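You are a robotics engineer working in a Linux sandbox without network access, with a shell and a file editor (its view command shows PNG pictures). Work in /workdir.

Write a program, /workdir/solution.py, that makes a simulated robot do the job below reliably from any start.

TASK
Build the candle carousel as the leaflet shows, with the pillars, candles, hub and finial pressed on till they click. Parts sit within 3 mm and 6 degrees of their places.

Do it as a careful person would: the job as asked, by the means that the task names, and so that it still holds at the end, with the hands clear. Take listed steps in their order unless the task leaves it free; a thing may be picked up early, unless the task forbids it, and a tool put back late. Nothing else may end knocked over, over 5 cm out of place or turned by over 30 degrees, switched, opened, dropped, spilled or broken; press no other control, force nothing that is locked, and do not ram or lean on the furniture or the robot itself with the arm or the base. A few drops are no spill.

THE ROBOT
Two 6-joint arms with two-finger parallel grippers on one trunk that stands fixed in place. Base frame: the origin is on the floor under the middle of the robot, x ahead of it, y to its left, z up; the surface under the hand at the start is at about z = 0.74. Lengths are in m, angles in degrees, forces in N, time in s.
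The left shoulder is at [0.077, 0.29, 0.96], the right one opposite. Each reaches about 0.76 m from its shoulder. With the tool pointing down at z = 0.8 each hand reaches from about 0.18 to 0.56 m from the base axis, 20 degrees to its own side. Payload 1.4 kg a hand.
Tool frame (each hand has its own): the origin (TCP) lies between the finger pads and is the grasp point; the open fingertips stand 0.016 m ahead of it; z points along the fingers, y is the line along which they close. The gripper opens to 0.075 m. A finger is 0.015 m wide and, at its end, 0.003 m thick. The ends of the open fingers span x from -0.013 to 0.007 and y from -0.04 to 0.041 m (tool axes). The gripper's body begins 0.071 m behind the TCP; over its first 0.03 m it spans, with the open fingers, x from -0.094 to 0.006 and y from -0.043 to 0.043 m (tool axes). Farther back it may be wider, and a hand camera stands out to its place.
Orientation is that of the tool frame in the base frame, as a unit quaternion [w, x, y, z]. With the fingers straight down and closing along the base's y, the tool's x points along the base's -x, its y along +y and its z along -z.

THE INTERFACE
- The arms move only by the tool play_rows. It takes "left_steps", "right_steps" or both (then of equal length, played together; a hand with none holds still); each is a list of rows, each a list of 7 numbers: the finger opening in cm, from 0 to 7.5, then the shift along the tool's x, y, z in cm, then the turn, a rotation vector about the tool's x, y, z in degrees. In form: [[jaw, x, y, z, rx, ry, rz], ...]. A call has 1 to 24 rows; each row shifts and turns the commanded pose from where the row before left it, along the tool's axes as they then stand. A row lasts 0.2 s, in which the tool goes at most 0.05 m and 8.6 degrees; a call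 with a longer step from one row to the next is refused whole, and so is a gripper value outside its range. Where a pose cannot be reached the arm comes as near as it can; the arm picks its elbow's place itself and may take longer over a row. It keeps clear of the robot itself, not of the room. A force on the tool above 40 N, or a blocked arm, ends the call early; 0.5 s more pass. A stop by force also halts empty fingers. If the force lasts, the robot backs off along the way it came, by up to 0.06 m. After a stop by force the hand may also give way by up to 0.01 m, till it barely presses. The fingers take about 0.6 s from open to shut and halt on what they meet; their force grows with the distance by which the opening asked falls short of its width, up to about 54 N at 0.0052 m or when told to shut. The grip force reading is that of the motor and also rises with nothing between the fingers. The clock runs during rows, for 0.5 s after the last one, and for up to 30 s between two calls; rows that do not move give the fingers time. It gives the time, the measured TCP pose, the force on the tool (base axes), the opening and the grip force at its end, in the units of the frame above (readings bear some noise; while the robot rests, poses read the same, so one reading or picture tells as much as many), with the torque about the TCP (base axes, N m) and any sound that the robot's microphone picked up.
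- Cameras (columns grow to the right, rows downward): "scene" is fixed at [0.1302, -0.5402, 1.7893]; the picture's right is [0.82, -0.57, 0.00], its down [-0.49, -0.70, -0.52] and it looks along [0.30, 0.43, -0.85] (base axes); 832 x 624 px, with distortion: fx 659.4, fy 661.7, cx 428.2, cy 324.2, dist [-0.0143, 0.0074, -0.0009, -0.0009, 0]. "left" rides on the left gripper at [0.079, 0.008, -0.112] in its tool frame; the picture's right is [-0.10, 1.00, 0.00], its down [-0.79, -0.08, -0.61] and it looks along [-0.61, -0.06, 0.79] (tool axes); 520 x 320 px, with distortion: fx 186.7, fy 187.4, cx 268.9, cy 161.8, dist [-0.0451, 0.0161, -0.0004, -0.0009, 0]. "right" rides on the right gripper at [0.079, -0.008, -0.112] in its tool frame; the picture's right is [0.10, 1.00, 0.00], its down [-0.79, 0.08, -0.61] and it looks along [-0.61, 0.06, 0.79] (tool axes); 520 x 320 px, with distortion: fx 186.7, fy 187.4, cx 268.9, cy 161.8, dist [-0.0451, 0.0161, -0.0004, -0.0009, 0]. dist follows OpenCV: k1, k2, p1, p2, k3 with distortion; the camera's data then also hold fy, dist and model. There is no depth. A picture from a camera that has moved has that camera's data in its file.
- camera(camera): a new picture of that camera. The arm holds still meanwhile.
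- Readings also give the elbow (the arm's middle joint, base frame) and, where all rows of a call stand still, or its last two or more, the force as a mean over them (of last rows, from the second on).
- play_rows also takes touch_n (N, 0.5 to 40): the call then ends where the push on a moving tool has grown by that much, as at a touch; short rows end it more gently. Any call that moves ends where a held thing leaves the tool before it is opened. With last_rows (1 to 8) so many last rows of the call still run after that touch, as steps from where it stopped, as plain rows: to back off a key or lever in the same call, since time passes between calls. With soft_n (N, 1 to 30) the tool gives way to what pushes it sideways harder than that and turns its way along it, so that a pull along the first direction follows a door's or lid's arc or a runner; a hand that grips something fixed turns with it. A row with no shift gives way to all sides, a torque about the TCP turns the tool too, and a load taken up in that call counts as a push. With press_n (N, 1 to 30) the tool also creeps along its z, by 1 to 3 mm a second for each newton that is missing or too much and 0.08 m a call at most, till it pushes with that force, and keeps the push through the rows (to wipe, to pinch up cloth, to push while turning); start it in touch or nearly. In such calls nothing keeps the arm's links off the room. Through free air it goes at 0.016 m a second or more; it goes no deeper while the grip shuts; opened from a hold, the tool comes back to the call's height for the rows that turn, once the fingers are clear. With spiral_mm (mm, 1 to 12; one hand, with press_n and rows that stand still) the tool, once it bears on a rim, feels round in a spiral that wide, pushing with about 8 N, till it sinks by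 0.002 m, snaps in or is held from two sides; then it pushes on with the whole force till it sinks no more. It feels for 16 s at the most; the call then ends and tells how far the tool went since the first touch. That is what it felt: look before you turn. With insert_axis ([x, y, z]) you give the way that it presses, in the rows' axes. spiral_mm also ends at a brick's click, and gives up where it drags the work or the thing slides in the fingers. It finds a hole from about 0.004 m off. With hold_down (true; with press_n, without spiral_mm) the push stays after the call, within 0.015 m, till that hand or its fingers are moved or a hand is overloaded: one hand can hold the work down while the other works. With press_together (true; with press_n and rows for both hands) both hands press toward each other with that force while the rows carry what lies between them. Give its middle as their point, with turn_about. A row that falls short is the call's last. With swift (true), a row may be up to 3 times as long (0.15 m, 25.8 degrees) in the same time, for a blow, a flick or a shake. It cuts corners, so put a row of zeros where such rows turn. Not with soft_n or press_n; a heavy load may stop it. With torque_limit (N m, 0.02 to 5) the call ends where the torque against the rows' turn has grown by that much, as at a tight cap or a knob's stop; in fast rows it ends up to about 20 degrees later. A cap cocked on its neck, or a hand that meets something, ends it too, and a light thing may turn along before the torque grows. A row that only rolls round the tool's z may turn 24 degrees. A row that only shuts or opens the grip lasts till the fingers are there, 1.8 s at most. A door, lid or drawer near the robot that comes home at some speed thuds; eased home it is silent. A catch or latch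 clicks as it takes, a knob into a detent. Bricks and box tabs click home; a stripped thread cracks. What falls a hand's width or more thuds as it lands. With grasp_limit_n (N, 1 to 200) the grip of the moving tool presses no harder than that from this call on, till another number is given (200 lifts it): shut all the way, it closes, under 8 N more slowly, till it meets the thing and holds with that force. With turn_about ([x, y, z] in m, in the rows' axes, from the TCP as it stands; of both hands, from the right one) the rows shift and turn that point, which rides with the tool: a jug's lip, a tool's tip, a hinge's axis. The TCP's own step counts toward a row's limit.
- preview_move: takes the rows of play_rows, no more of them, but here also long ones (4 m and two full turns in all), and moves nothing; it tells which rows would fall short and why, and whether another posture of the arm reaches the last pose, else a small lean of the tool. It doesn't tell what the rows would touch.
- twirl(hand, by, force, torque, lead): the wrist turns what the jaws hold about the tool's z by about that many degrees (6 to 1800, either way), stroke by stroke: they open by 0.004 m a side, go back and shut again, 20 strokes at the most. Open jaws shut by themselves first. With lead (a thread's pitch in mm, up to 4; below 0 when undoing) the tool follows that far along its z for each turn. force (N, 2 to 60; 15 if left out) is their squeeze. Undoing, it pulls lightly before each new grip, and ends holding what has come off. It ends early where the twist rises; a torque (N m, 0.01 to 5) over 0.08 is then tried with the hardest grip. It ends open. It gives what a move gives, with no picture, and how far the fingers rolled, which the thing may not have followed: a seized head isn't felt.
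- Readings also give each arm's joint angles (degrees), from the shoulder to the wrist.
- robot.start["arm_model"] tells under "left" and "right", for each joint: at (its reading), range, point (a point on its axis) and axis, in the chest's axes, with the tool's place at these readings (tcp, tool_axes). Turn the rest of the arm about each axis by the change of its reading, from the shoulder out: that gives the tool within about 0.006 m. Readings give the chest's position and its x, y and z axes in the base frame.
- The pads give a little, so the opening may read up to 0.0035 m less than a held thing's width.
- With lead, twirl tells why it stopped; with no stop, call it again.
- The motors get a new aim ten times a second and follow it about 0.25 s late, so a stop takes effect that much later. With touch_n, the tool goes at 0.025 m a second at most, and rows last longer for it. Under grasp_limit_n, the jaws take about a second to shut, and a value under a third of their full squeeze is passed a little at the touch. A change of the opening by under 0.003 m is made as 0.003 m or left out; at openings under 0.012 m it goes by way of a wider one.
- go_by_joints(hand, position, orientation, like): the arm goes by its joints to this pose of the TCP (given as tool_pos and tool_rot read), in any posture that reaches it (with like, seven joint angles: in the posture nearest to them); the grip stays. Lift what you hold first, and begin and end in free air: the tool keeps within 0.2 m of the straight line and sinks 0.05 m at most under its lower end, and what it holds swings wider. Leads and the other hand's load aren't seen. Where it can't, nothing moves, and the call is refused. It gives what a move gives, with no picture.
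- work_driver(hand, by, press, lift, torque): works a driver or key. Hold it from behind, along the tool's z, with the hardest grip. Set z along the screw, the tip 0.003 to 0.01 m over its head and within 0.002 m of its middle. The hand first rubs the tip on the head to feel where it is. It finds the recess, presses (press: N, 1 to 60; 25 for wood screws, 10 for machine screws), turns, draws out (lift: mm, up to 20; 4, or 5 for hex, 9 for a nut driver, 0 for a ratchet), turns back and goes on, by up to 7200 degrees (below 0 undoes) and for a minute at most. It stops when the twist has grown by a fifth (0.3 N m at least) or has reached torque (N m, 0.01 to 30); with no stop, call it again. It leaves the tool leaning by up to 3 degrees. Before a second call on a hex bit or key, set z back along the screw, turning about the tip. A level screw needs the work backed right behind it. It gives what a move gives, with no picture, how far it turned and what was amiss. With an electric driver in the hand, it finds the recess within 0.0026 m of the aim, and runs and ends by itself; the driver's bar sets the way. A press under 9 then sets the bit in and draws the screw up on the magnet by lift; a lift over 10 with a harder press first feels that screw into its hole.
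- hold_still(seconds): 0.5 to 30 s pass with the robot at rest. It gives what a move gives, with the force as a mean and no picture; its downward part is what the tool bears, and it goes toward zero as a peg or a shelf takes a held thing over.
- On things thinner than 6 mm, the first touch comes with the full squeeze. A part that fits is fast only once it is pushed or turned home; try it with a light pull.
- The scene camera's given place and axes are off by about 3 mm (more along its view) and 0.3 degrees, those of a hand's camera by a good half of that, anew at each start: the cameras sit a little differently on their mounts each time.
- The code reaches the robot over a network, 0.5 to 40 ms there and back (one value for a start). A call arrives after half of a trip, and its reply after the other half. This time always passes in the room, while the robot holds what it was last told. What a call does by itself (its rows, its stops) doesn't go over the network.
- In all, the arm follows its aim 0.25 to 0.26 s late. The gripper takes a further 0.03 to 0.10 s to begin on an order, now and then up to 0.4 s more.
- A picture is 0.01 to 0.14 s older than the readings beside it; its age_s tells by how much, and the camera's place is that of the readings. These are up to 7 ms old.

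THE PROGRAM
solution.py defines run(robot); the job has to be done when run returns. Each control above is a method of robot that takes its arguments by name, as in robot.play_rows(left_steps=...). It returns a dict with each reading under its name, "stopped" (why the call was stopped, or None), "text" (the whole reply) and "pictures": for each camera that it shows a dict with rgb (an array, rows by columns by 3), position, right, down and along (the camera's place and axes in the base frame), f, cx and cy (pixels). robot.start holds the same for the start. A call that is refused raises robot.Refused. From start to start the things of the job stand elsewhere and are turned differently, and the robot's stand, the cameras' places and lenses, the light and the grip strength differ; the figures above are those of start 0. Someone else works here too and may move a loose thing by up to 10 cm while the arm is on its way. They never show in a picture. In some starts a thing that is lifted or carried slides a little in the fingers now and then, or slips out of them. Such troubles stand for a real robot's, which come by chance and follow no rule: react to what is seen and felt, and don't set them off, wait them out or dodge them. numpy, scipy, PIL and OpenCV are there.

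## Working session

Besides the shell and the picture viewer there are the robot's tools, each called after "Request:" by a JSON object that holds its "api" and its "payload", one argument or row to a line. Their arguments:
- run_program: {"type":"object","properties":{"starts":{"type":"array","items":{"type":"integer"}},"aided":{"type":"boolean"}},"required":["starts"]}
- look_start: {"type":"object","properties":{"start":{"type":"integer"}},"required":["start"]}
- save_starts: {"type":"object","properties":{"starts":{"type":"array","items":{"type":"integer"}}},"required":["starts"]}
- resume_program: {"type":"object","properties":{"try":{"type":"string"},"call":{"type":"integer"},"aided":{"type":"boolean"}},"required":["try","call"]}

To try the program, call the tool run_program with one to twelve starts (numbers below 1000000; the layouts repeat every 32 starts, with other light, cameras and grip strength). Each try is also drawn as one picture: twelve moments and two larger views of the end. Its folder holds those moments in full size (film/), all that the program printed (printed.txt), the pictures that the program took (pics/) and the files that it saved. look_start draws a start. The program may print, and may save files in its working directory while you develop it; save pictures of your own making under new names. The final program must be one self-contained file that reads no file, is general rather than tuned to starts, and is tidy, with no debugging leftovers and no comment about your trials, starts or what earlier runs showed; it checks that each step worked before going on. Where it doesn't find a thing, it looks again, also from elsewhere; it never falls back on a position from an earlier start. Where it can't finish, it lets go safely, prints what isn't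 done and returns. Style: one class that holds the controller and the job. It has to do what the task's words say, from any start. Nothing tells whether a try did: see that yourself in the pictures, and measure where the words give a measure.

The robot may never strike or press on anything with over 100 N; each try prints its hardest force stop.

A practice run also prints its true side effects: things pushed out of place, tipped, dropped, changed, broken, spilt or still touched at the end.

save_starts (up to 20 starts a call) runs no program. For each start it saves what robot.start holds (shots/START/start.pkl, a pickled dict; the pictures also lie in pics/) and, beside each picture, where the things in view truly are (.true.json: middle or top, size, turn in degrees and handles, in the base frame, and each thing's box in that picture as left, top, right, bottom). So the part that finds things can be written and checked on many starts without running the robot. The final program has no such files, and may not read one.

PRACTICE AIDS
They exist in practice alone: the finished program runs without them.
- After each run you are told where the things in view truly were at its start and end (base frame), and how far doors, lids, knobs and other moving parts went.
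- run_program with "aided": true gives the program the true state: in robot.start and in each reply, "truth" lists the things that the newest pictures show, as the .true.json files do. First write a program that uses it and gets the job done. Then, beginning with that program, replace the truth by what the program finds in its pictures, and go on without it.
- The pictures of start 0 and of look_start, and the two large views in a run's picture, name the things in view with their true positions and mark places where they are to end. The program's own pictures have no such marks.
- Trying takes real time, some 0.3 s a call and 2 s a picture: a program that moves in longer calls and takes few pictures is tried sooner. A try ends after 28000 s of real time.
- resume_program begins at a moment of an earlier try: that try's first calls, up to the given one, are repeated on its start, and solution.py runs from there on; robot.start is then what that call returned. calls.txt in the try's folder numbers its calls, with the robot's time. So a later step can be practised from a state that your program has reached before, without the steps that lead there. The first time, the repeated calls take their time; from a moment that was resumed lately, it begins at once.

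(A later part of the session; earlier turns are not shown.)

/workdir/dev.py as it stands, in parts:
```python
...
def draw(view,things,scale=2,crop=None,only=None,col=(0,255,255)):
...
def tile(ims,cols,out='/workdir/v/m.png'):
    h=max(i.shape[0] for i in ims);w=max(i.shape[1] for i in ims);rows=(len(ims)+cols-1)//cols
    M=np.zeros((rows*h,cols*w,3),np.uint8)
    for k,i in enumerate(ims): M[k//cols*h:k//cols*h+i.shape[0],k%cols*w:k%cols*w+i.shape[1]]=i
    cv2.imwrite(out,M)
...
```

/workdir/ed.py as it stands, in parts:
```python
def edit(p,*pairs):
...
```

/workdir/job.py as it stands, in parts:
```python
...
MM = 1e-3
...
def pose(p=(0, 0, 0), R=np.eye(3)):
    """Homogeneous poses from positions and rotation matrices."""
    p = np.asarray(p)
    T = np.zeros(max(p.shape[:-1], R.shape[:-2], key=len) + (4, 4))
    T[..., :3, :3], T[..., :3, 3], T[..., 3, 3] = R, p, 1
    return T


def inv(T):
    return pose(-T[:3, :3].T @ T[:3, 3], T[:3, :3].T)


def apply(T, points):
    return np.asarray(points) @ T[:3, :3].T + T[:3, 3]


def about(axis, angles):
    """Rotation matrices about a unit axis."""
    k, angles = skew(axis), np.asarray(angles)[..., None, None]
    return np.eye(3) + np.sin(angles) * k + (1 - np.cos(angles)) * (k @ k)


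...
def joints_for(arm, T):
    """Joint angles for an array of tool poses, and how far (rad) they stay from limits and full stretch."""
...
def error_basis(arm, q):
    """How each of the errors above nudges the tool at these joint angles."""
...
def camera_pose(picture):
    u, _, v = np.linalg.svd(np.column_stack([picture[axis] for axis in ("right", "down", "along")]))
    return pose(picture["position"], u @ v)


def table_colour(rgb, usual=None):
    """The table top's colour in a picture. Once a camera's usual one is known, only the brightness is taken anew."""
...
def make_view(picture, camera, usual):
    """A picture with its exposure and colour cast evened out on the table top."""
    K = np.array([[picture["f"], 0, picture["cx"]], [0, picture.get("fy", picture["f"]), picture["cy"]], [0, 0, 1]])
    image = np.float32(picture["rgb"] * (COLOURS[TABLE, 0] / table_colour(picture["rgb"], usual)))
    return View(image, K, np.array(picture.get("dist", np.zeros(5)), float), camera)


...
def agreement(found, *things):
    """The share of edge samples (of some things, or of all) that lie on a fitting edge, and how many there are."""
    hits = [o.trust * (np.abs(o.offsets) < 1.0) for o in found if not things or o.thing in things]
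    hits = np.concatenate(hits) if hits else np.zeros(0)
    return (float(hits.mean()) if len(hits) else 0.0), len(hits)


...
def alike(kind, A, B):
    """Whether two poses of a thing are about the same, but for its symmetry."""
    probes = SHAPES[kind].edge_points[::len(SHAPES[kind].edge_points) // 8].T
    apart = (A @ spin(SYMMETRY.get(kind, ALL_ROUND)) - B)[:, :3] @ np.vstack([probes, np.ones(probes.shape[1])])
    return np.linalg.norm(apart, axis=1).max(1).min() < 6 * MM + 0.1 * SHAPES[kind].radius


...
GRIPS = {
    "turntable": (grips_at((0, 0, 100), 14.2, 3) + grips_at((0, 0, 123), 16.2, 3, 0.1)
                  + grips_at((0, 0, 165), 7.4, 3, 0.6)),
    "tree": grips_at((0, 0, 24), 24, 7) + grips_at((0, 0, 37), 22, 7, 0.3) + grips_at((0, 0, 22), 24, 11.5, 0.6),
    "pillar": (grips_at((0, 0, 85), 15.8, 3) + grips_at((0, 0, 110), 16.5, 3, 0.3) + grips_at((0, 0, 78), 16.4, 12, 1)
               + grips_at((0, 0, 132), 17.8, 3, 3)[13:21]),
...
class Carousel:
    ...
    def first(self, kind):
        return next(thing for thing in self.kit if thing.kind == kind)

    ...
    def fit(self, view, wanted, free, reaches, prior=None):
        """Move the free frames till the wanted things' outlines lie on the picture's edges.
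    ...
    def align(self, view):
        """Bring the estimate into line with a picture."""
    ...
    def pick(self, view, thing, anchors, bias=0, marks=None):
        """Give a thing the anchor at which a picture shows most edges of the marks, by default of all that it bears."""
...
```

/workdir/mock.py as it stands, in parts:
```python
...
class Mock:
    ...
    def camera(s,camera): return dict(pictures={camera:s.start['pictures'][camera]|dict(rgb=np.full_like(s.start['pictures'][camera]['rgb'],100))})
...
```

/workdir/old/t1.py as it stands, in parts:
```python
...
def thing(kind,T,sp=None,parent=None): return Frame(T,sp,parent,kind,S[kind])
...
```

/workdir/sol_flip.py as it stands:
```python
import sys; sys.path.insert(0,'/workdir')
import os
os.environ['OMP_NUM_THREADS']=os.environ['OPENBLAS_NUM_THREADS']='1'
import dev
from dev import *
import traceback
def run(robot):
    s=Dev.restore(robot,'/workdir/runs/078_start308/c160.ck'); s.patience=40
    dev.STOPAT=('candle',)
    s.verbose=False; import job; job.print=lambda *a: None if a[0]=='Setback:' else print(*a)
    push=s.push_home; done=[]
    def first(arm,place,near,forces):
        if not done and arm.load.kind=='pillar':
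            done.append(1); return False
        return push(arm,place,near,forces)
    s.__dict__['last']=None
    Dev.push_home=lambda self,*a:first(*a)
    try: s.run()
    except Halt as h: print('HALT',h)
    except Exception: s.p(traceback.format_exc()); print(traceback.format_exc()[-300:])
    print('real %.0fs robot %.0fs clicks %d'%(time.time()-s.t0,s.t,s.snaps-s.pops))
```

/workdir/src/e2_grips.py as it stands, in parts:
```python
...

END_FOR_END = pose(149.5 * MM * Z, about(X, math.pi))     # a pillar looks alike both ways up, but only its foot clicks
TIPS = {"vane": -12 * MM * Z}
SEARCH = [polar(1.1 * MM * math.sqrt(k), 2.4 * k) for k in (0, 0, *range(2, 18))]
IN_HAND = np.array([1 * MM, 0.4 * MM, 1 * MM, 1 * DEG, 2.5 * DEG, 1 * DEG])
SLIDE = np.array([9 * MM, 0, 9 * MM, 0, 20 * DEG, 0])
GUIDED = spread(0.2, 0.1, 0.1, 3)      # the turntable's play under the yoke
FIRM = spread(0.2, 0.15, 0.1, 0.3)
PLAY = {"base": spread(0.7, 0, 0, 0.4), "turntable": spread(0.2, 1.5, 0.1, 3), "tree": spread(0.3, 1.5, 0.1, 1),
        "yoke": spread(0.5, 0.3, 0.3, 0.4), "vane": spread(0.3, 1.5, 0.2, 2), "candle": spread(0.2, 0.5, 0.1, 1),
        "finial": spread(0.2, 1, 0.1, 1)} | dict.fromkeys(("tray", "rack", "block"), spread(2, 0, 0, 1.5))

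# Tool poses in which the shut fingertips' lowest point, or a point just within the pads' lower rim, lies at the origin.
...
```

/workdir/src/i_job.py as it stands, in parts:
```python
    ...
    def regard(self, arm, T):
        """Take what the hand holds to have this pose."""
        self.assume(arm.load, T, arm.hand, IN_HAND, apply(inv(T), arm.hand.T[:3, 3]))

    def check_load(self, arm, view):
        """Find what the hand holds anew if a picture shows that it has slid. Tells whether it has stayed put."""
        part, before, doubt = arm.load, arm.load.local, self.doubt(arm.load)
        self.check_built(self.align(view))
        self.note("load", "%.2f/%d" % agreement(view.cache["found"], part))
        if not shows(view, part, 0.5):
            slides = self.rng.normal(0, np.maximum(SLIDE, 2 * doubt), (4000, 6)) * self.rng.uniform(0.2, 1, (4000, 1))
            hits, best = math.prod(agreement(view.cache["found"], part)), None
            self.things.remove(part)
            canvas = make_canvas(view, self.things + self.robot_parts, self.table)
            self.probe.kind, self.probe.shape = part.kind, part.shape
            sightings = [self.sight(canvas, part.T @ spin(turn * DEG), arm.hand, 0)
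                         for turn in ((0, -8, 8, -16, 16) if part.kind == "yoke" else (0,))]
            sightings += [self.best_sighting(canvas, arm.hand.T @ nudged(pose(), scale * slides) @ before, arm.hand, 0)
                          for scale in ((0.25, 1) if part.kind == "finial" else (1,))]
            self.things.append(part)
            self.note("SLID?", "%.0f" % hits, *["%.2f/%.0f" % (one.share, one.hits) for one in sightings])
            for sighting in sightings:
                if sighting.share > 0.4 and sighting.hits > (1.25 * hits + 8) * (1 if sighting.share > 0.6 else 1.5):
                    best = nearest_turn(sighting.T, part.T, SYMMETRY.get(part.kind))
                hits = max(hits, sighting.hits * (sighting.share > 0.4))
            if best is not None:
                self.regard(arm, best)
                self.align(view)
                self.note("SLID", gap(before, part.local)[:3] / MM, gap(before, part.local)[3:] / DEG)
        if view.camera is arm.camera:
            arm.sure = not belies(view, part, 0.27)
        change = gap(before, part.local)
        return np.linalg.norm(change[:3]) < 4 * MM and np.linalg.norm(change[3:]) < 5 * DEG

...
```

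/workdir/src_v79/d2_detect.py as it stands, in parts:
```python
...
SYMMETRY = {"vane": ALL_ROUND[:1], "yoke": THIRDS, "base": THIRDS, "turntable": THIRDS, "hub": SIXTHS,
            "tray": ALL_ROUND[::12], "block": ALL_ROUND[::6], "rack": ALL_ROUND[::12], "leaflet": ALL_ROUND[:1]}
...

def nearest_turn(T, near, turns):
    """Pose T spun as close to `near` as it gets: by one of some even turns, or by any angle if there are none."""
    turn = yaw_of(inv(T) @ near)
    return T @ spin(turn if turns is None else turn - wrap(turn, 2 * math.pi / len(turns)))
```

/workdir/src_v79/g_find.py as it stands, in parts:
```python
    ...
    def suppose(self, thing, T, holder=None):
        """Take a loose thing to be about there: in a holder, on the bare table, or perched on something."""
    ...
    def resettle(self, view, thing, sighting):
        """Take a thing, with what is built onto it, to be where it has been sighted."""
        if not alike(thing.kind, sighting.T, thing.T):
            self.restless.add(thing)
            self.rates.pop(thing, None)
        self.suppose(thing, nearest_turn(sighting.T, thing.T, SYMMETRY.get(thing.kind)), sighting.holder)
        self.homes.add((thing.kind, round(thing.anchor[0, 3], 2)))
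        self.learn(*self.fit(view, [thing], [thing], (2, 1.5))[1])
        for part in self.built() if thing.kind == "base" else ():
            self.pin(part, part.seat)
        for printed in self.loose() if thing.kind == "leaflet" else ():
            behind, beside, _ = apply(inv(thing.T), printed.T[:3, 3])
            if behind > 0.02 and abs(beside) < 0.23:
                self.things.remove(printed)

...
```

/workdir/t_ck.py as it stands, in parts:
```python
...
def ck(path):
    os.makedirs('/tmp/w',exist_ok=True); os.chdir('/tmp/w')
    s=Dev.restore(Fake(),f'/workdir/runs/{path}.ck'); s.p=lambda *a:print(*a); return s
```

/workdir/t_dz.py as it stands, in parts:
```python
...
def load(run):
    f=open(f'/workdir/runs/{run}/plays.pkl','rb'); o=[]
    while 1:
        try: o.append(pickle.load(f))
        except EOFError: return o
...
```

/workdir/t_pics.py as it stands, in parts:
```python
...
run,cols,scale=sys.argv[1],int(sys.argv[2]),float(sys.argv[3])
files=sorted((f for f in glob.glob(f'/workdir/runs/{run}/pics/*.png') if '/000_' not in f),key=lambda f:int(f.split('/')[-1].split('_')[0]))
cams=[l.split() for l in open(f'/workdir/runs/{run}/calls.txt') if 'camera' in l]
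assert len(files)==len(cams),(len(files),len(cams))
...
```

View /workdir/v/m.png

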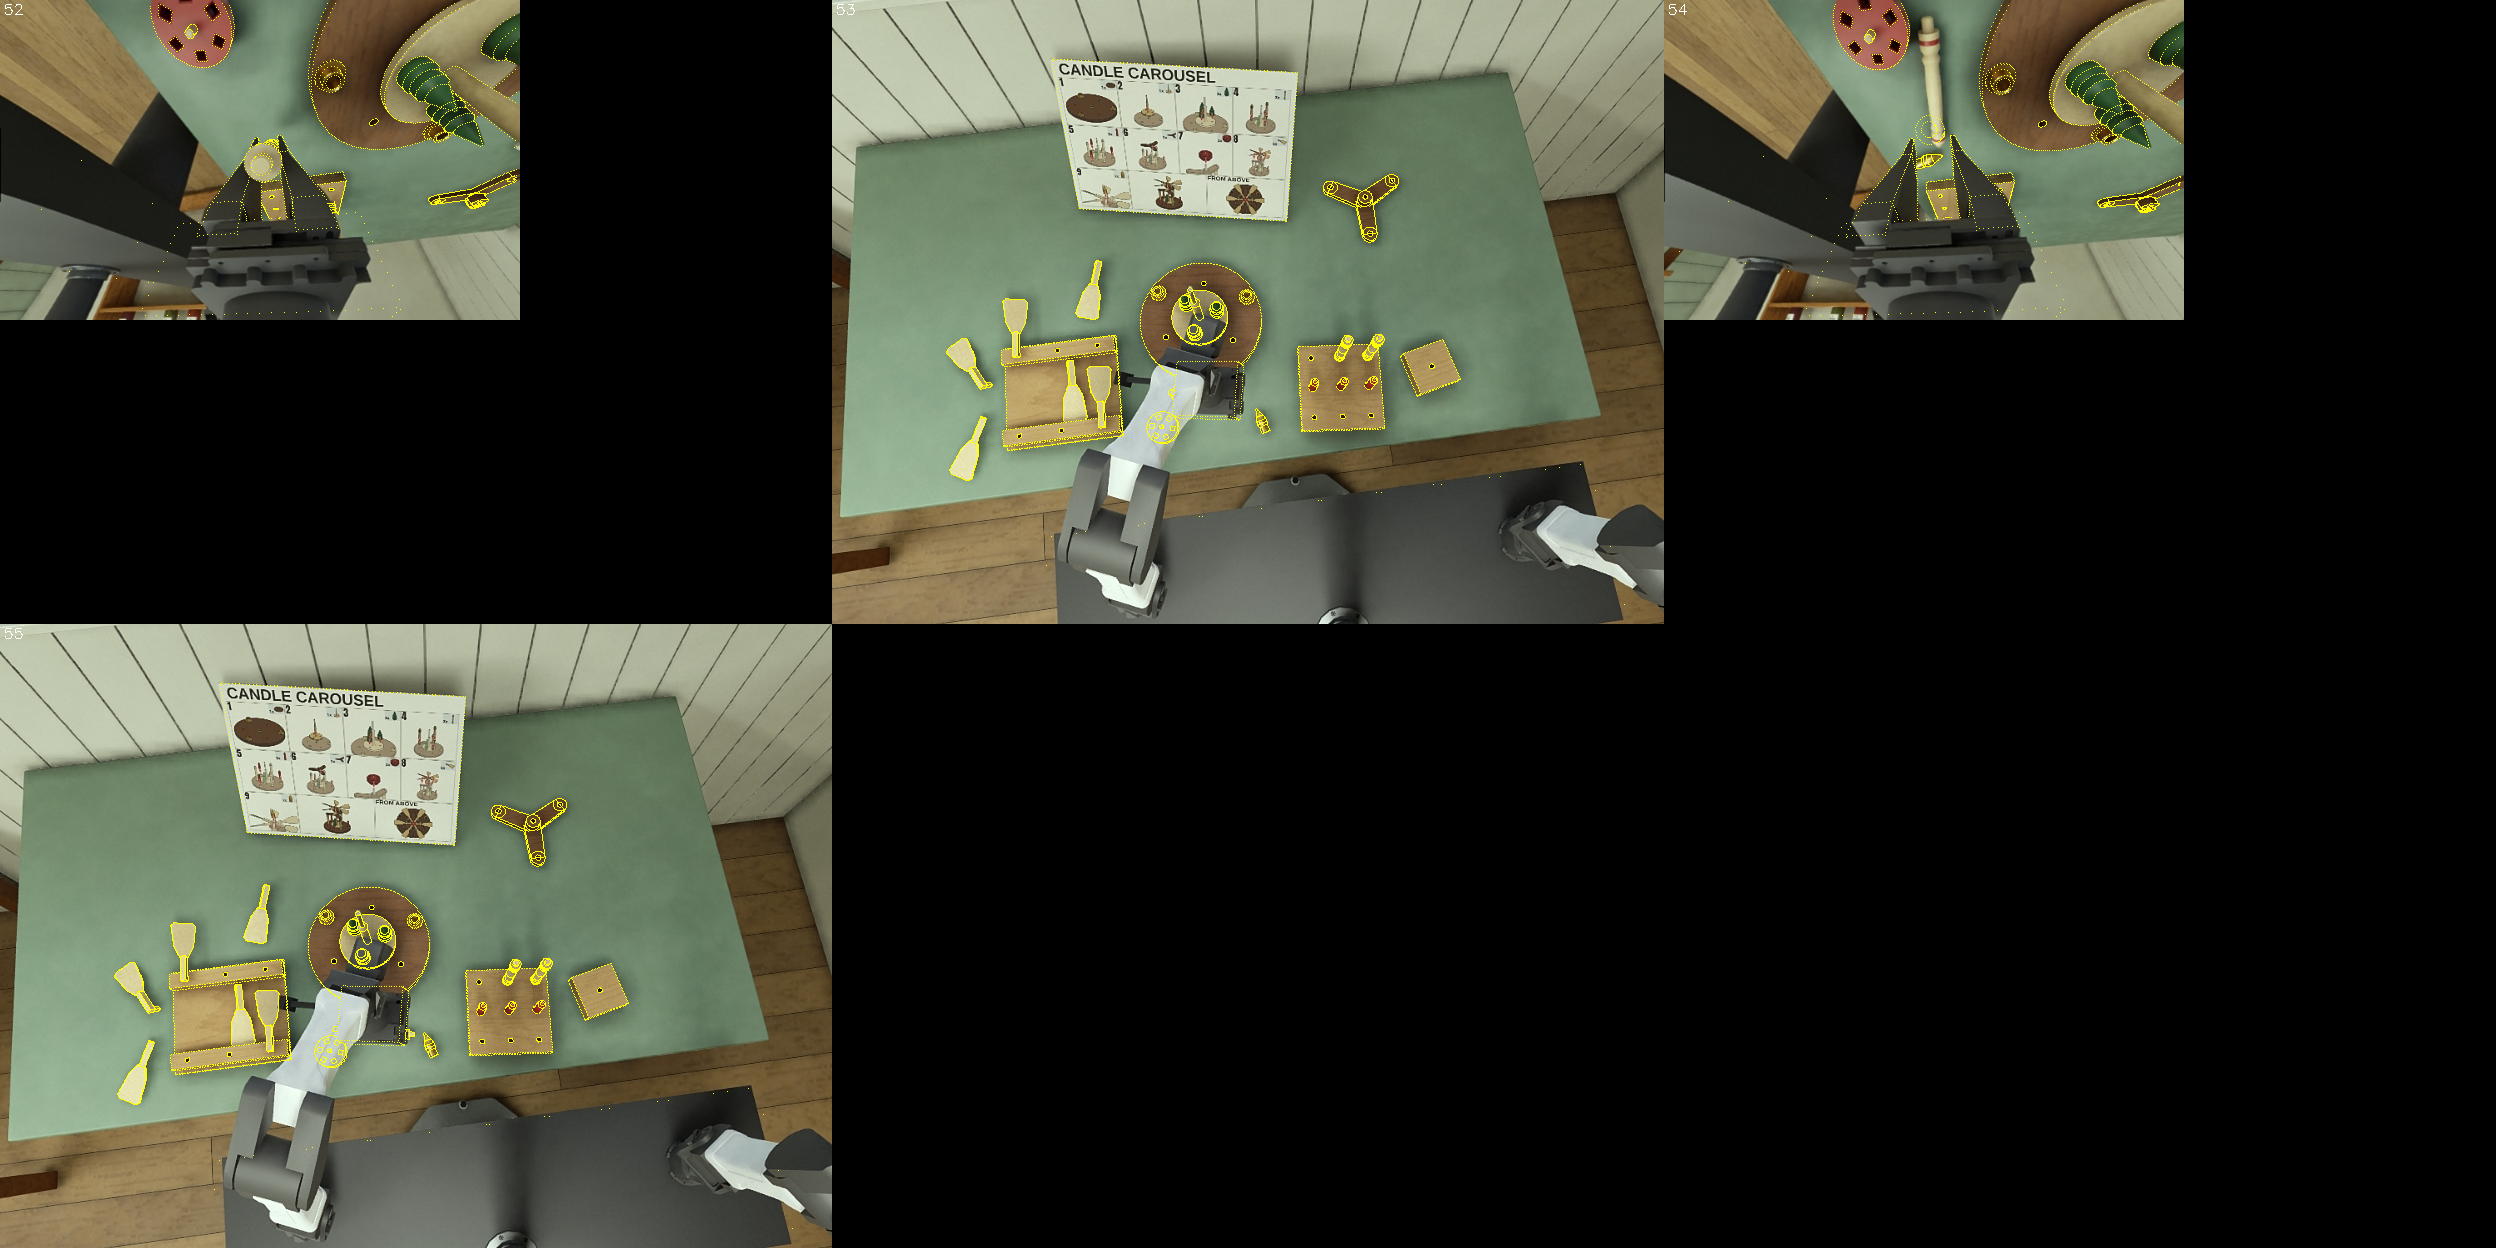

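```bash
cd /workdir && cat > e_tmp.py <<'E'
from ed import edit
edit('e2_grips.py',("""END_FOR_END = pose(149.5 * MM * Z, about(X, math.pi))     # a pillar looks alike both ways up, but only its foot clicks
""",""))
edit('d2_detect.py',("""def nearest_turn(T, near, turns):
""","""END_FOR_END = pose(149.5 * MM * Z, about(X, math.pi))     # a pillar looks alike both ways up, but only its foot clicks


def likelier_way(T, before):
    \"\"\"A fallen pillar's pose T or its reverse: whichever leaves the end that was lower nearer to where it was.\"\"\"
    end = min((np.zeros(3), END_FOR_END[:3, 3]), key=lambda end: apply(before, end)[2])
    return min(T, T @ END_FOR_END, key=lambda way: np.linalg.norm(apply(way, end) - apply(before, end)))


def nearest_turn(T, near, turns):
"""))
edit('g_find.py',("""        self.suppose(thing, nearest_turn(sighting.T, thing.T, SYMMETRY.get(thing.kind)), sighting.holder)
""","""        T = likelier_way(sighting.T, thing.T) if thing.kind == "pillar" and not sighting.holder else sighting.T
        self.suppose(thing, nearest_turn(T, thing.T, SYMMETRY.get(thing.kind)), sighting.holder)
"""))
E
python3 e_tmp.py; python3 build.py; grep -n "def alike" -A10 src/*.py; grep -n "def suppose" -A8 src/*.py; cp sol_flip.py solution.py
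```

```text
src/d2_detect.py:135:def alike(kind, A, B):
src/d2_detect.py-136-    """Whether two poses of a thing are about the same, but for its symmetry."""
src/d2_detect.py-137-    probes = SHAPES[kind].edge_points[::len(SHAPES[kind].edge_points) // 8].T
src/d2_detect.py-138-    apart = (A @ spin(SYMMETRY.get(kind, ALL_ROUND)) - B)[:, :3] @ np.vstack([probes, np.ones(probes.shape[1])])
src/d2_detect.py-139-    return np.linalg.norm(apart, axis=1).max(1).min() < 6 * MM + 0.1 * SHAPES[kind].radius
src/d2_detect.py-140-
src/d2_detect.py-141-
src/d2_detect.py-142-def main_material(kind):
src/d2_detect.py-143-    _, materials, areas = SURFACES[kind]
src/d2_detect.py-144-    return np.bincount(materials, areas.sum(0)).argmax()
src/d2_detect.py-145-
src/g_find.py:19:    def suppose(self, thing, T, holder=None):
src/g_find.py-20-        """Take a loose thing to be about there: in a holder, on the bare table, or perched on something."""
src/g_find.py-21-        if holder is not None:
src/g_find.py-22-            if holder.shape is None:
src/g_find.py-23-                return self.assume(thing, T, holder, 2.5 * IN_HAND, apply(inv(T), holder.T[:3, 3]))
src/g_find.py-24-            return self.assume(thing, T, holder, spread(0.5, 2, 0.3, 5), TIPS.get(thing.kind, np.zeros(3)))
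src/g_find.py-25-        standing = thing.kind == "tree" and tilt_of(T) < 20 * DEG
src/g_find.py-26-        T = self.stood(thing, T) if standing else T
src/g_find.py-27-        if self.perches(thing.kind) and self.gaps(thing, T).min() < 6 * MM:
```

Request:
{"api": "resume_program", "payload": {
  "try": "078_start308",
  "call": 160,
  "aided": true
}}

```text
start 308: the program ran to its end; ended at 570 s after 237 calls; force stops 0; side effects: none; picture: runs/087_start308/film.png
truly, at the start (base frame, m): carousel base middle [0.513, 0.17, 0.756], turned -100.0 degrees; turntable middle [0.323, -0.274, 0.844], turned 156.0 degrees; fir tree middle [0.288, 0.192, 0.771], turned -16.0 degrees; fir tree middle [0.494, -0.012, 0.771], turned -173.0 degrees; fir tree middle [0.601, -0.018, 0.771], turned 168.0 degrees; three-armed yoke middle [0.704, -0.182, 0.752], turned 89.0 degrees; vane middle [0.332, 0.609, 0.747], turned 152.0 degrees; vane middle [0.409, 0.42, 0.755], turned -180.0 degrees; vane middle [0.39, 0.365, 0.767], turned 0.0 degrees; vane middle [0.54, 0.515, 0.767], turned 0.0 degrees; vane middle [0.604, 0.373, 0.747], turned 162.0 degrees; vane middle [0.485, 0.61, 0.747], turned 32.0 degrees; pillar middle [0.412, -0.026, 0.825], turned -96.0 degrees; candle middle [0.358, -0.021, 0.783], turned -96.0 degrees; pillar middle [0.407, -0.078, 0.825], turned -96.0 degrees; candle middle [0.353, -0.073, 0.783], turned -96.0 degrees
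truly, at the end (base frame, m): carousel base middle [0.513, 0.17, 0.756], turned -100.0 degrees; turntable middle [0.513, 0.17, 0.844], turned -110.0 degrees; fir tree middle [0.519, 0.137, 0.801], turned -170.0 degrees; fir tree middle [0.539, 0.192, 0.801], turned -164.0 degrees; fir tree middle [0.481, 0.182, 0.801], turned -179.0 degrees; three-armed yoke middle [0.704, -0.182, 0.752], turned 89.0 degrees; vane middle [0.332, 0.609, 0.747], turned 152.0 degrees; vane middle [0.409, 0.42, 0.755], turned -180.0 degrees; vane middle [0.39, 0.365, 0.767], turned 0.0 degrees; vane middle [0.54, 0.515, 0.767], turned 0.0 degrees; vane middle [0.604, 0.373, 0.747], turned 162.0 degrees; vane middle [0.485, 0.61, 0.747], turned 32.0 degrees; pillar middle [0.466, 0.114, 0.823], turned 129.0 degrees; pillar middle [0.585, 0.157, 0.823], turned -131.0 degrees; pillar middle [0.488, 0.239, 0.823], turned -77.0 degrees; candle middle [0.348, -0.125, 0.783], turned -96.0 degrees
HALT ('STEP', 'candle')
real 303s robot 570s clicks 3
```

```bash
cd /workdir && grep -E "MOVE|push|TROUB|RELEASED|heard|SIGHT pil|GONE|home" runs/087_start308/log.txt | cut -c1-200
```

```text
[218]    MOVE pillar left cost 1.0 from [413.8 -28.2 749.6] to ('base', array([586.5, 156. , 747.7])) grip [ 0.  0. 85.] [-0.5  0.  -0.9]    [0. 1. 0.]
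[262]    TROUBLE the pillar does not click, so it is to go in the other way up
[284]    RELEASED pillar 0.48/67 [ 1.1  1.7 -0.8] tilt 0.4
[284]    SIGHT pillar 1.12 was 0.48 [336.1 107.6 748.3] False [ -21.1 -115.5 -105. ]
[284]    MOVE pillar left cost 1.3 from [409.  -80.6 749.6] to ('base', array([586.3, 155.9, 747.5])) grip [ 0.  0. 85.] [ 0.8  0.  -0.6]    [0. 1. 0.]
[319]    home [ 0.2 -0.   3.7] [-0.  -0.  -0.1] soft 6.0
[323]  play l 18 {'firm': True} at [586.9 158.9 833.9] w 15.7 heard: snap
[323]    push 13 [ 0.3  1.5 -2.9] 1
[325]    RELEASED pillar 0.86/209 [-0.1  0.1  0.2] tilt 0.1
[325]    MOVE pillar left cost 0.4 from [ 403.5 -132.3  749.4] to ('base', array([489.1, 237.5, 747.5])) grip [ 0.  0. 85.] [ 0.8  0.  -0.6]    [0. 1. 0.]
[367]    home [1.9 0.5 2.3] [-0.  -0.5  0.3] soft 6.6
[371]    push 13 [ 0.4 -1.8 -0.6] 0
[376]    push 17 [ 0.7 -0.4 -0.6] 0
[381]  play l 23 {'firm': True} at [486.5 238.2 831.6] w 15.7 heard: snap
[381]    push 21 [-1.1 -0.7 -2.7] 1
[384]    RELEASED pillar 0.75/199 [-0.1  0.  -0.1] tilt 0.0
[384]    MOVE pillar left cost 3.9 from [364.2 254.3 748.7] to ('base', array([467.2, 112.3, 747.6])) grip [ 0.  0. 78.] [ 0.9  0.  -0.5]    [0. 1. 0.]
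[421]    home [ 1.8 -0.5  2.9] [-0.4 -0.7  0.1] soft 6.5
[426]    push 13 [ 0.4 -1.2 -1.9] 0
[430]    push 17 [ 0.  -0.2 -1.7] 0
[436]    push 21 [-0.7 -0.9 -1.4] 0
[441]    push 25 [-0.5  0.2 -1.6] 0
[442]    TROUBLE the pillar does not click, so it is to go in the other way up
[458]    RELEASED pillar 0.91/189 [-1.1 -4.8 -0.9] tilt 1.1
[458]    MOVE pillar right cost 14.2 from [535.3 -15.3 749.9] to ('table', array([ 515.5, -156.1,  748.9])) grip [ 0.  0. 78.] [0.8 0.  0.6]    [0. 1. 0.]
[514]    RELEASED pillar 0.73/169 [1.1 0.1 1.8] tilt 0.9
[514]    MOVE pillar left cost 3.0 from [ 515.4 -154.7  748. ] to ('base', array([466.8, 112.7, 747.8])) grip [ 0.  0. 78.] [-0.8  0.  -0.6]    [0. 1. 0.]
[558]    home [-1.2 -0.7  1.3] [-0.4  0.4  0.2] soft 5.2
[562]    push 13 [0.3 0.4 2. ] 0
[568]  play l 22 {'firm': True} at [460.5 105.1 837. ] w 15.4 heard: snap
[568]    push 17 [ 0.  -0.6  0.8] 1
[570]    RELEASED pillar 0.79/144 [-0.1 -0.  -0.2] tilt 0.1
```

```bash
cd /workdir && cat > e_tmp.py <<'E'
from ed import edit
edit('g_find.py',("""        if not alike(thing.kind, sighting.T, thing.T):
            self.restless.add(thing)
            self.rates.pop(thing, None)
        T = likelier_way(sighting.T, thing.T) if thing.kind == "pillar" and not sighting.holder else sighting.T
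""","""        T = likelier_way(sighting.T, thing.T) if thing.kind == "pillar" and not sighting.holder else sighting.T
        if not alike(thing.kind, T, thing.T):
            self.restless.add(thing)
            self.rates.pop(thing, None)
"""))
E
python3 e_tmp.py; python3 build.py; sed -n 350,400p src/f_control.py; sed -n 12,18p src/b2_parts.py; grep -n "turntable = " -A4 src/b2_parts.py; grep -n "def camera_pose" -A4 src/*.py; cat t_ck.py
```

```text
        """Draw the hand back, if need be, to where its jaws can go to this opening without touching anything."""
        here = arm.hand.T
        tools = np.array([here, backed(here), raised(backed(here), HOVER), linkage(arm, PARKED)[2]])
        q, slack = joints_for(arm, tools)
        balls = np.vstack([hand_balls(opening) for opening in np.linspace(arm.opening, jaw, 4)])
        free = self.room(arm, q, balls, self.solids()) > 12 * MM
        if not free[0]:
            self.note("withdraw", free, slack / DEG)
            self.travel(arm, tools[np.r_[free[:-1] & (slack[:-1] > 3 * DEG), True].argmax()])

    # ------------------------------------------------------------ looking

    def picture(self, arm=None):
        name, camera = (arm.name, arm.camera) if arm else ("scene", self.scene)
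        return make_view(self.listen(self.robot.camera(camera=name))["pictures"][name], camera, self.casts[name])

    def look(self, arm=None):
        return self.align(self.picture(arm))

    def align(self, view):
        """Bring the estimate into line with a picture."""
        arm, prior = next((arm for arm in self.arms if arm.camera is view.camera), None), self.state.copy()
        wanted = self.things + (arm.fingers if arm and not arm.load else [])
        free = list({frame: 0 for end in wanted + [view.camera] for frame, _, _ in lineage(end) if len(frame.rows)})
        for thing in self.things:
            self.loosen(thing, spread(4, 0, 0, 2) if thing in self.adrift() else spread(0.1, 0.05, 0.03))
        unsure = arm is not None and self.doubt(arm.hand)[3:].max() > 0.6 * DEG
        if unsure:
            self.orient(arm, view)
        view.cache["found"], evidence = self.fit(view, wanted, free, (6, 4, 3, 2, 1.5)[not unsure:], prior)
        self.learn(*evidence)
        share, count = agreement(view.cache["found"], *self.things)
        if arm and count > 300:
            arm.misfits = (arm.misfits + 1) * (share < 0.42)
        return view

    def orient(self, arm, view):
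        """Set an arm's errors roughly, so that the things' colours lie where its camera shows them."""
        fixed = [thing for thing in self.things if thing is not arm.load and thing not in self.adrift()]
        canvas = make_canvas(view, fixed, self.table)
        cells = self.rng.permutation(np.argwhere(~np.isin(canvas.material, (TABLE, DARK))))[:600].T
        points = view.T[:3, 3] + canvas.depth[tuple(cells)][:, None] * canvas.rays[tuple(cells)]
        materials, pull = canvas.material[tuple(cells)], self.covariance[:, arm.hand.rows] @ arm.hand.basis.T
        root, best = np.linalg.cholesky(arm.hand.basis @ pull[arm.hand.rows]), np.zeros((10, 6))
        for scale in (1.5, 0.6, 0.35, 0.2, 0.12):
            trials = np.vstack([best, (best + self.rng.normal(0, scale, (50, 10, 6))).reshape(-1, 6)])
            eyes = nudged(arm.hand.T, trials @ root.T) @ arm.camera.local
            pixels = to_pixels(view, (points - eyes[:, None, :3, 3]) @ eyes[:, :3, :3])
            inside = in_picture(view, pixels, 0)
            u, v = ((pixels[..., k] * inside + 0.5).astype(int) for k in (0, 1))
            codes = colour_codes(view)[v, u]
BLADE = [(40.6, 7.4), (61.3, 17.4), (103, 22.3), (108.6, 16.9)]


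def kit_shapes():
    base = lathe([(0, 115.1), (15.7, 115.1)], BROWN) + lathe([(15.7, 8.6), (24.4, 8.6)], BRASS) + round_hole(24.4, 3.7)
    yoke = lathe([(9.7, 13.7), (24.1, 13.7)], BROWN) + round_hole(24.1, 4.7)
    turntable = lathe([(0, 3.5, STEEL), (23.8, 3.5), (23.8, 52.1), (32.5, 52.1), (32.5, 6.9), (118.5, 6.9),
18:    turntable = lathe([(0, 3.5, STEEL), (23.8, 3.5), (23.8, 52.1), (32.5, 52.1), (32.5, 6.9), (118.5, 6.9),
19-                       (122.4, 8.6), (128.6, 3.7, STEEL), (197, 3.7)], PALE)
20-    for pillar, cup, tree in zip(PILLAR_SPOTS, CUP_SPOTS, TREE_SPOTS):
21-        base += round_hole(15.7, 4.9, pillar) + round_hole(29.5, 6.7, cup)
22-        base += lathe([(15.7, 14.4), (18.4, 14.4), (18.4, 9.7), (29.5, 9.7)], BRASS, cup)
src/c_camera.py:57:def camera_pose(picture):
src/c_camera.py-58-    u, _, v = np.linalg.svd(np.column_stack([picture[axis] for axis in ("right", "down", "along")]))
src/c_camera.py-59-    return pose(picture["position"], u @ v)
src/c_camera.py-60-
src/c_camera.py-61-
"""load a checkpoint offline: from t_ck import *; s=ck('043_start9/c893')"""
from dev import *
class Fake:
    start=None; Refused=Exception
def ck(path):
    os.makedirs('/tmp/w',exist_ok=True); os.chdir('/tmp/w')
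    s=Dev.restore(Fake(),f'/workdir/runs/{path}.ck'); s.p=lambda *a:print(*a); return s
```

```bash
cd /workdir && export OMP_NUM_THREADS=1 && cat > e_tmp.py <<'E'
from ed import edit
edit('i_job.py',("""        part, before, doubt = arm.load, arm.load.local, self.doubt(arm.load)
""","""        part, gripped = arm.load, inv(arm.load.local)[2, 3]
        if part.kind == "turntable" and arm.opening < 9 * MM and gripped < 130 * MM:     # from its shaft to its rod
            self.regard(arm, part.T @ pose((gripped - 155 * MM) * Z))
        before, doubt = part.local, self.doubt(part)
"""))
E
python3 e_tmp.py; python3 build.py; cat > t_rodslide.py <<'E'
from t_ck import *
import glob,json,cv2
run='/workdir/runs/080_start116'
files=sorted((f for f in glob.glob(run+'/pics/*.png') if '/000_' not in f),key=lambda f:int(f.split('/')[-1].split('_')[0]))
cams=[int(l.split()[0]) for l in open(run+'/calls.txt') if 'camera' in l]
def pic(f):
    p=json.load(open(f[:-3]+'json')); p['rgb']=cv2.imread(f)[...,::-1].copy(); return p
s=ck('078_start308/c26'); arm=s.arms[0]; part=s.first('turntable'); s.things=[part]; s.robot_parts=[t for t in s.robot_parts if t.parent is arm.hand]
s.p=lambda *a:a[0]!='LOOK' and print(*a); s.snap=lambda v:None; s.check_built=lambda v:None
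s.casts['left']=table_colour(pic(run+'/pics/000_left.png')['rgb'])
mount=inv(pose((0.3,0,1)))@pose((0.3,0,1))@arm.camera.anchor
def view(c,opening):
    p=pic(files[cams.index(c)]); arm.hand.anchor=camera_pose(p)@inv(mount); arm.hand.basis=error_basis(arm,joints_for(arm,arm.hand.anchor)[0]); arm.opening=opening
    for f,sg in zip(arm.fingers,(1,-1)): f.anchor=pose(sg*opening/2*Y)
    return make_view(p,arm.camera,s.casts['left'])
s.align=lambda v:(v.cache.__setitem__('found',s.fit(v,[part],[part],(4,3,2,1.5))[0]),v)[1]
v=view(38,0.014); arm.load=part; res=[]
for g in GRIPS['turntable'][:54]:
    s.regard(arm,arm.hand.T@inv(g.hold)); s.align(v); res.append((math.prod(agreement(v.cache['found'],part)),part.local))
h,local=max(res,key=lambda r:r[0]); print(h,inv(local)[:3,3]/MM,local[:3,2].round(2))
ims=[]
for opening in (0.014,0.007):
    v=view(38,0.014); s.regard(arm,arm.hand.T@local); ims.append(draw(v,[part],1))
    for c in (42,46,50):
        v=view(c,opening); print(c,opening,s.check_load(arm,v),arm.sure,inv(part.local)[:3,3]/MM); ims.append(draw(v,[part],1))
os.chdir('/workdir'); tile(ims,4)
E
python3 t_rodslide.py
```

```text
127.22627898163587 [ -2.9  -0.5 100.4] [-0.9  0.  -0.5]
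   load 0.16/197
   SLID? 31 0.00/0 0.30/52
42 0.014 True False [-2.8 -0.7 98.8]
   load 0.10/235
   SLID? 23 0.00/0 0.00/0
46 0.014 True False [-2.8 -1.  98.6]
   load 0.08/243
   SLID? 19 0.00/0 0.00/0
50 0.014 True False [-2.9 -1.  98.7]
   load 0.44/122
   SLID? 54 0.49/58 0.27/38
42 0.007 True True [ -3.2  -0.8 155.1]
   load 0.27/142
   SLID? 38 0.52/55 0.00/0
46 0.007 False False [ -2.8  -0.8 155.5]
   load 0.54/108
50 0.007 False True [ -2.4  -0.9 157.4]
```

View /workdir/v/m.png

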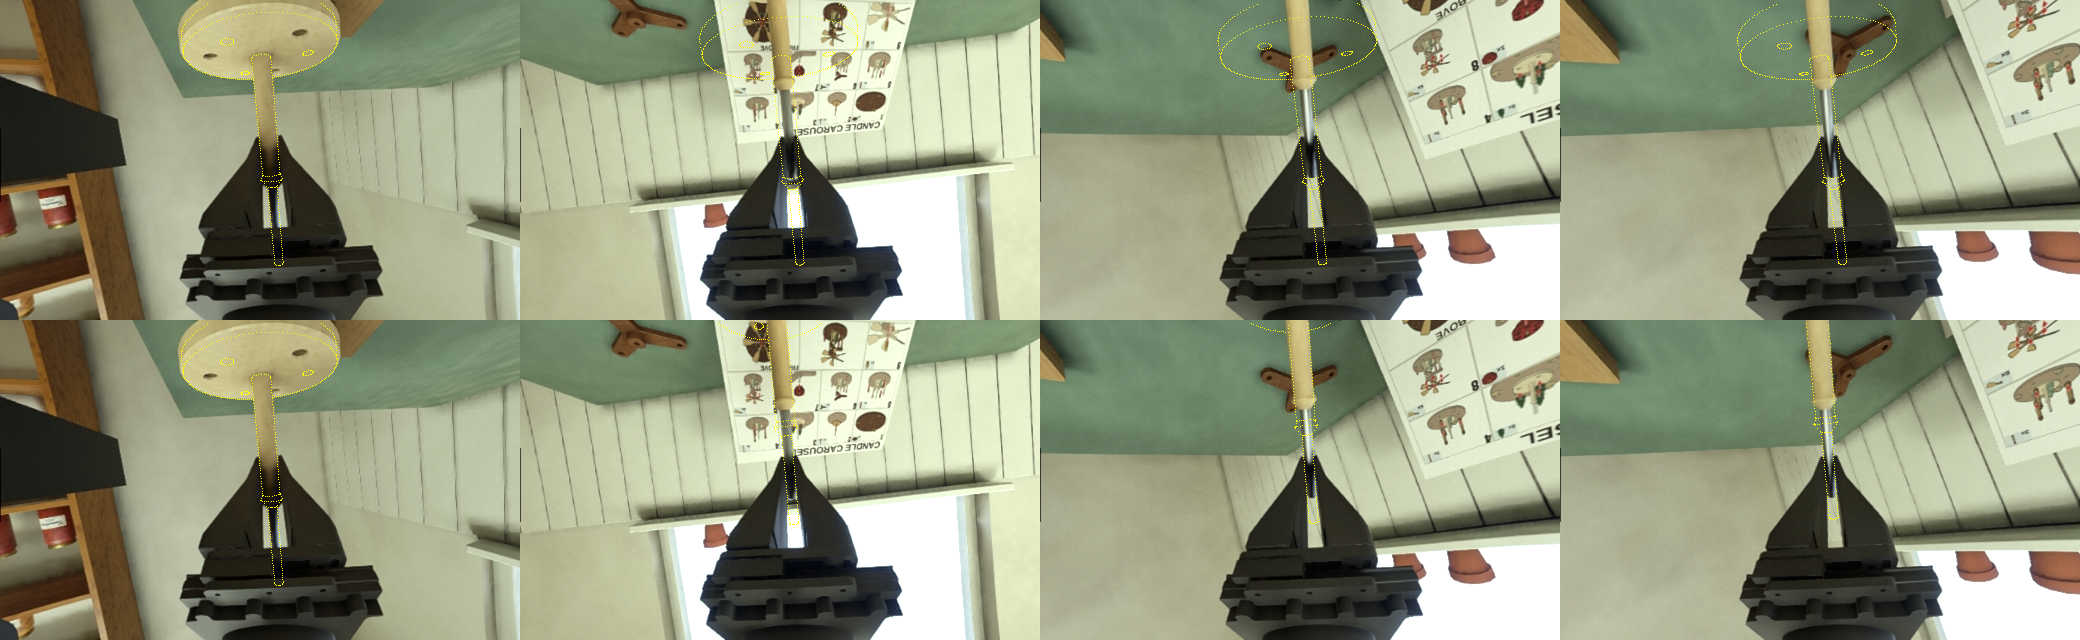

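```bash
cd /workdir && export OMP_NUM_THREADS=1 && grep -n "def pick" -A14 src/*.py && cat > e_tmp.py <<'E'
from ed import edit
edit('i_job.py',("""        if part.kind == "turntable" and arm.opening < 9 * MM and gripped < 130 * MM:     # from its shaft to its rod
            self.regard(arm, part.T @ pose((gripped - 155 * MM) * Z))
""","""        if part.kind == "turntable" and arm.opening < 9 * MM and gripped < 130 * MM:     # the jaws are now on its rod
            self.pick(view, part, part.anchor @ pose(np.outer(gripped - np.arange(136, 192, 2) * MM, Z)))
            self.regard(arm, part.T)
"""))
E
python3 e_tmp.py; python3 build.py; python3 t_rodslide.py | tail -9
```

```text
src/f_control.py:405:    def pick(self, view, thing, anchors, bias=0, marks=None):
src/f_control.py-406-        """Give a thing the anchor at which a picture shows most edges of the marks, by default of all that it bears."""
src/f_control.py-407-        merits = []
src/f_control.py-408-        for thing.anchor in anchors:
src/f_control.py-409-            found = outlines(view, marks or self.riders(thing), self.things + self.robot_parts)
src/f_control.py-410-            for outline in found:
src/f_control.py-411-                match(outline, 2)
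src/f_control.py-412-            merits.append(sum((o.trust * np.exp(-(o.offsets / 2.5) ** 2) - 0.3).sum() for o in found))
src/f_control.py-413-        merits[0] += bias
src/f_control.py-414-        thing.anchor = anchors[np.argmax(merits)]
src/f_control.py-415-        self.note("pick", thing.kind, gap(anchors[0], thing.anchor) / np.repeat([MM, DEG], 3), bias, int(max(merits) - merits[0]), int(max(merits) - np.median(merits)))
src/f_control.py-416-
src/f_control.py-417-    def find_spin(self, view, thing, most, bias=0, marks=None):
src/f_control.py-418-        """Spin a thing by the angle up to `most` that fits a picture best."""
src/f_control.py-419-        self.pick(view, thing, thing.anchor @ spin(np.r_[0, np.arange(-most, most + 0.01, 3 * DEG)]), bias, marks)
   SLID? 19 0.00/0 0.00/0
50 0.014 True False [-2.9 -1.  98.7]
   pick turntable [33.3 -0.  18.2  0.   0.   0. ] 0 36 25
   load 0.84/112
42 0.007 False True [ -3.4  -1.  173.9]
   load 0.68/112
46 0.007 False True [ -2.8  -0.9 173.6]
   load 0.71/112
50 0.007 False True [ -2.3  -0.9 173.2]
```

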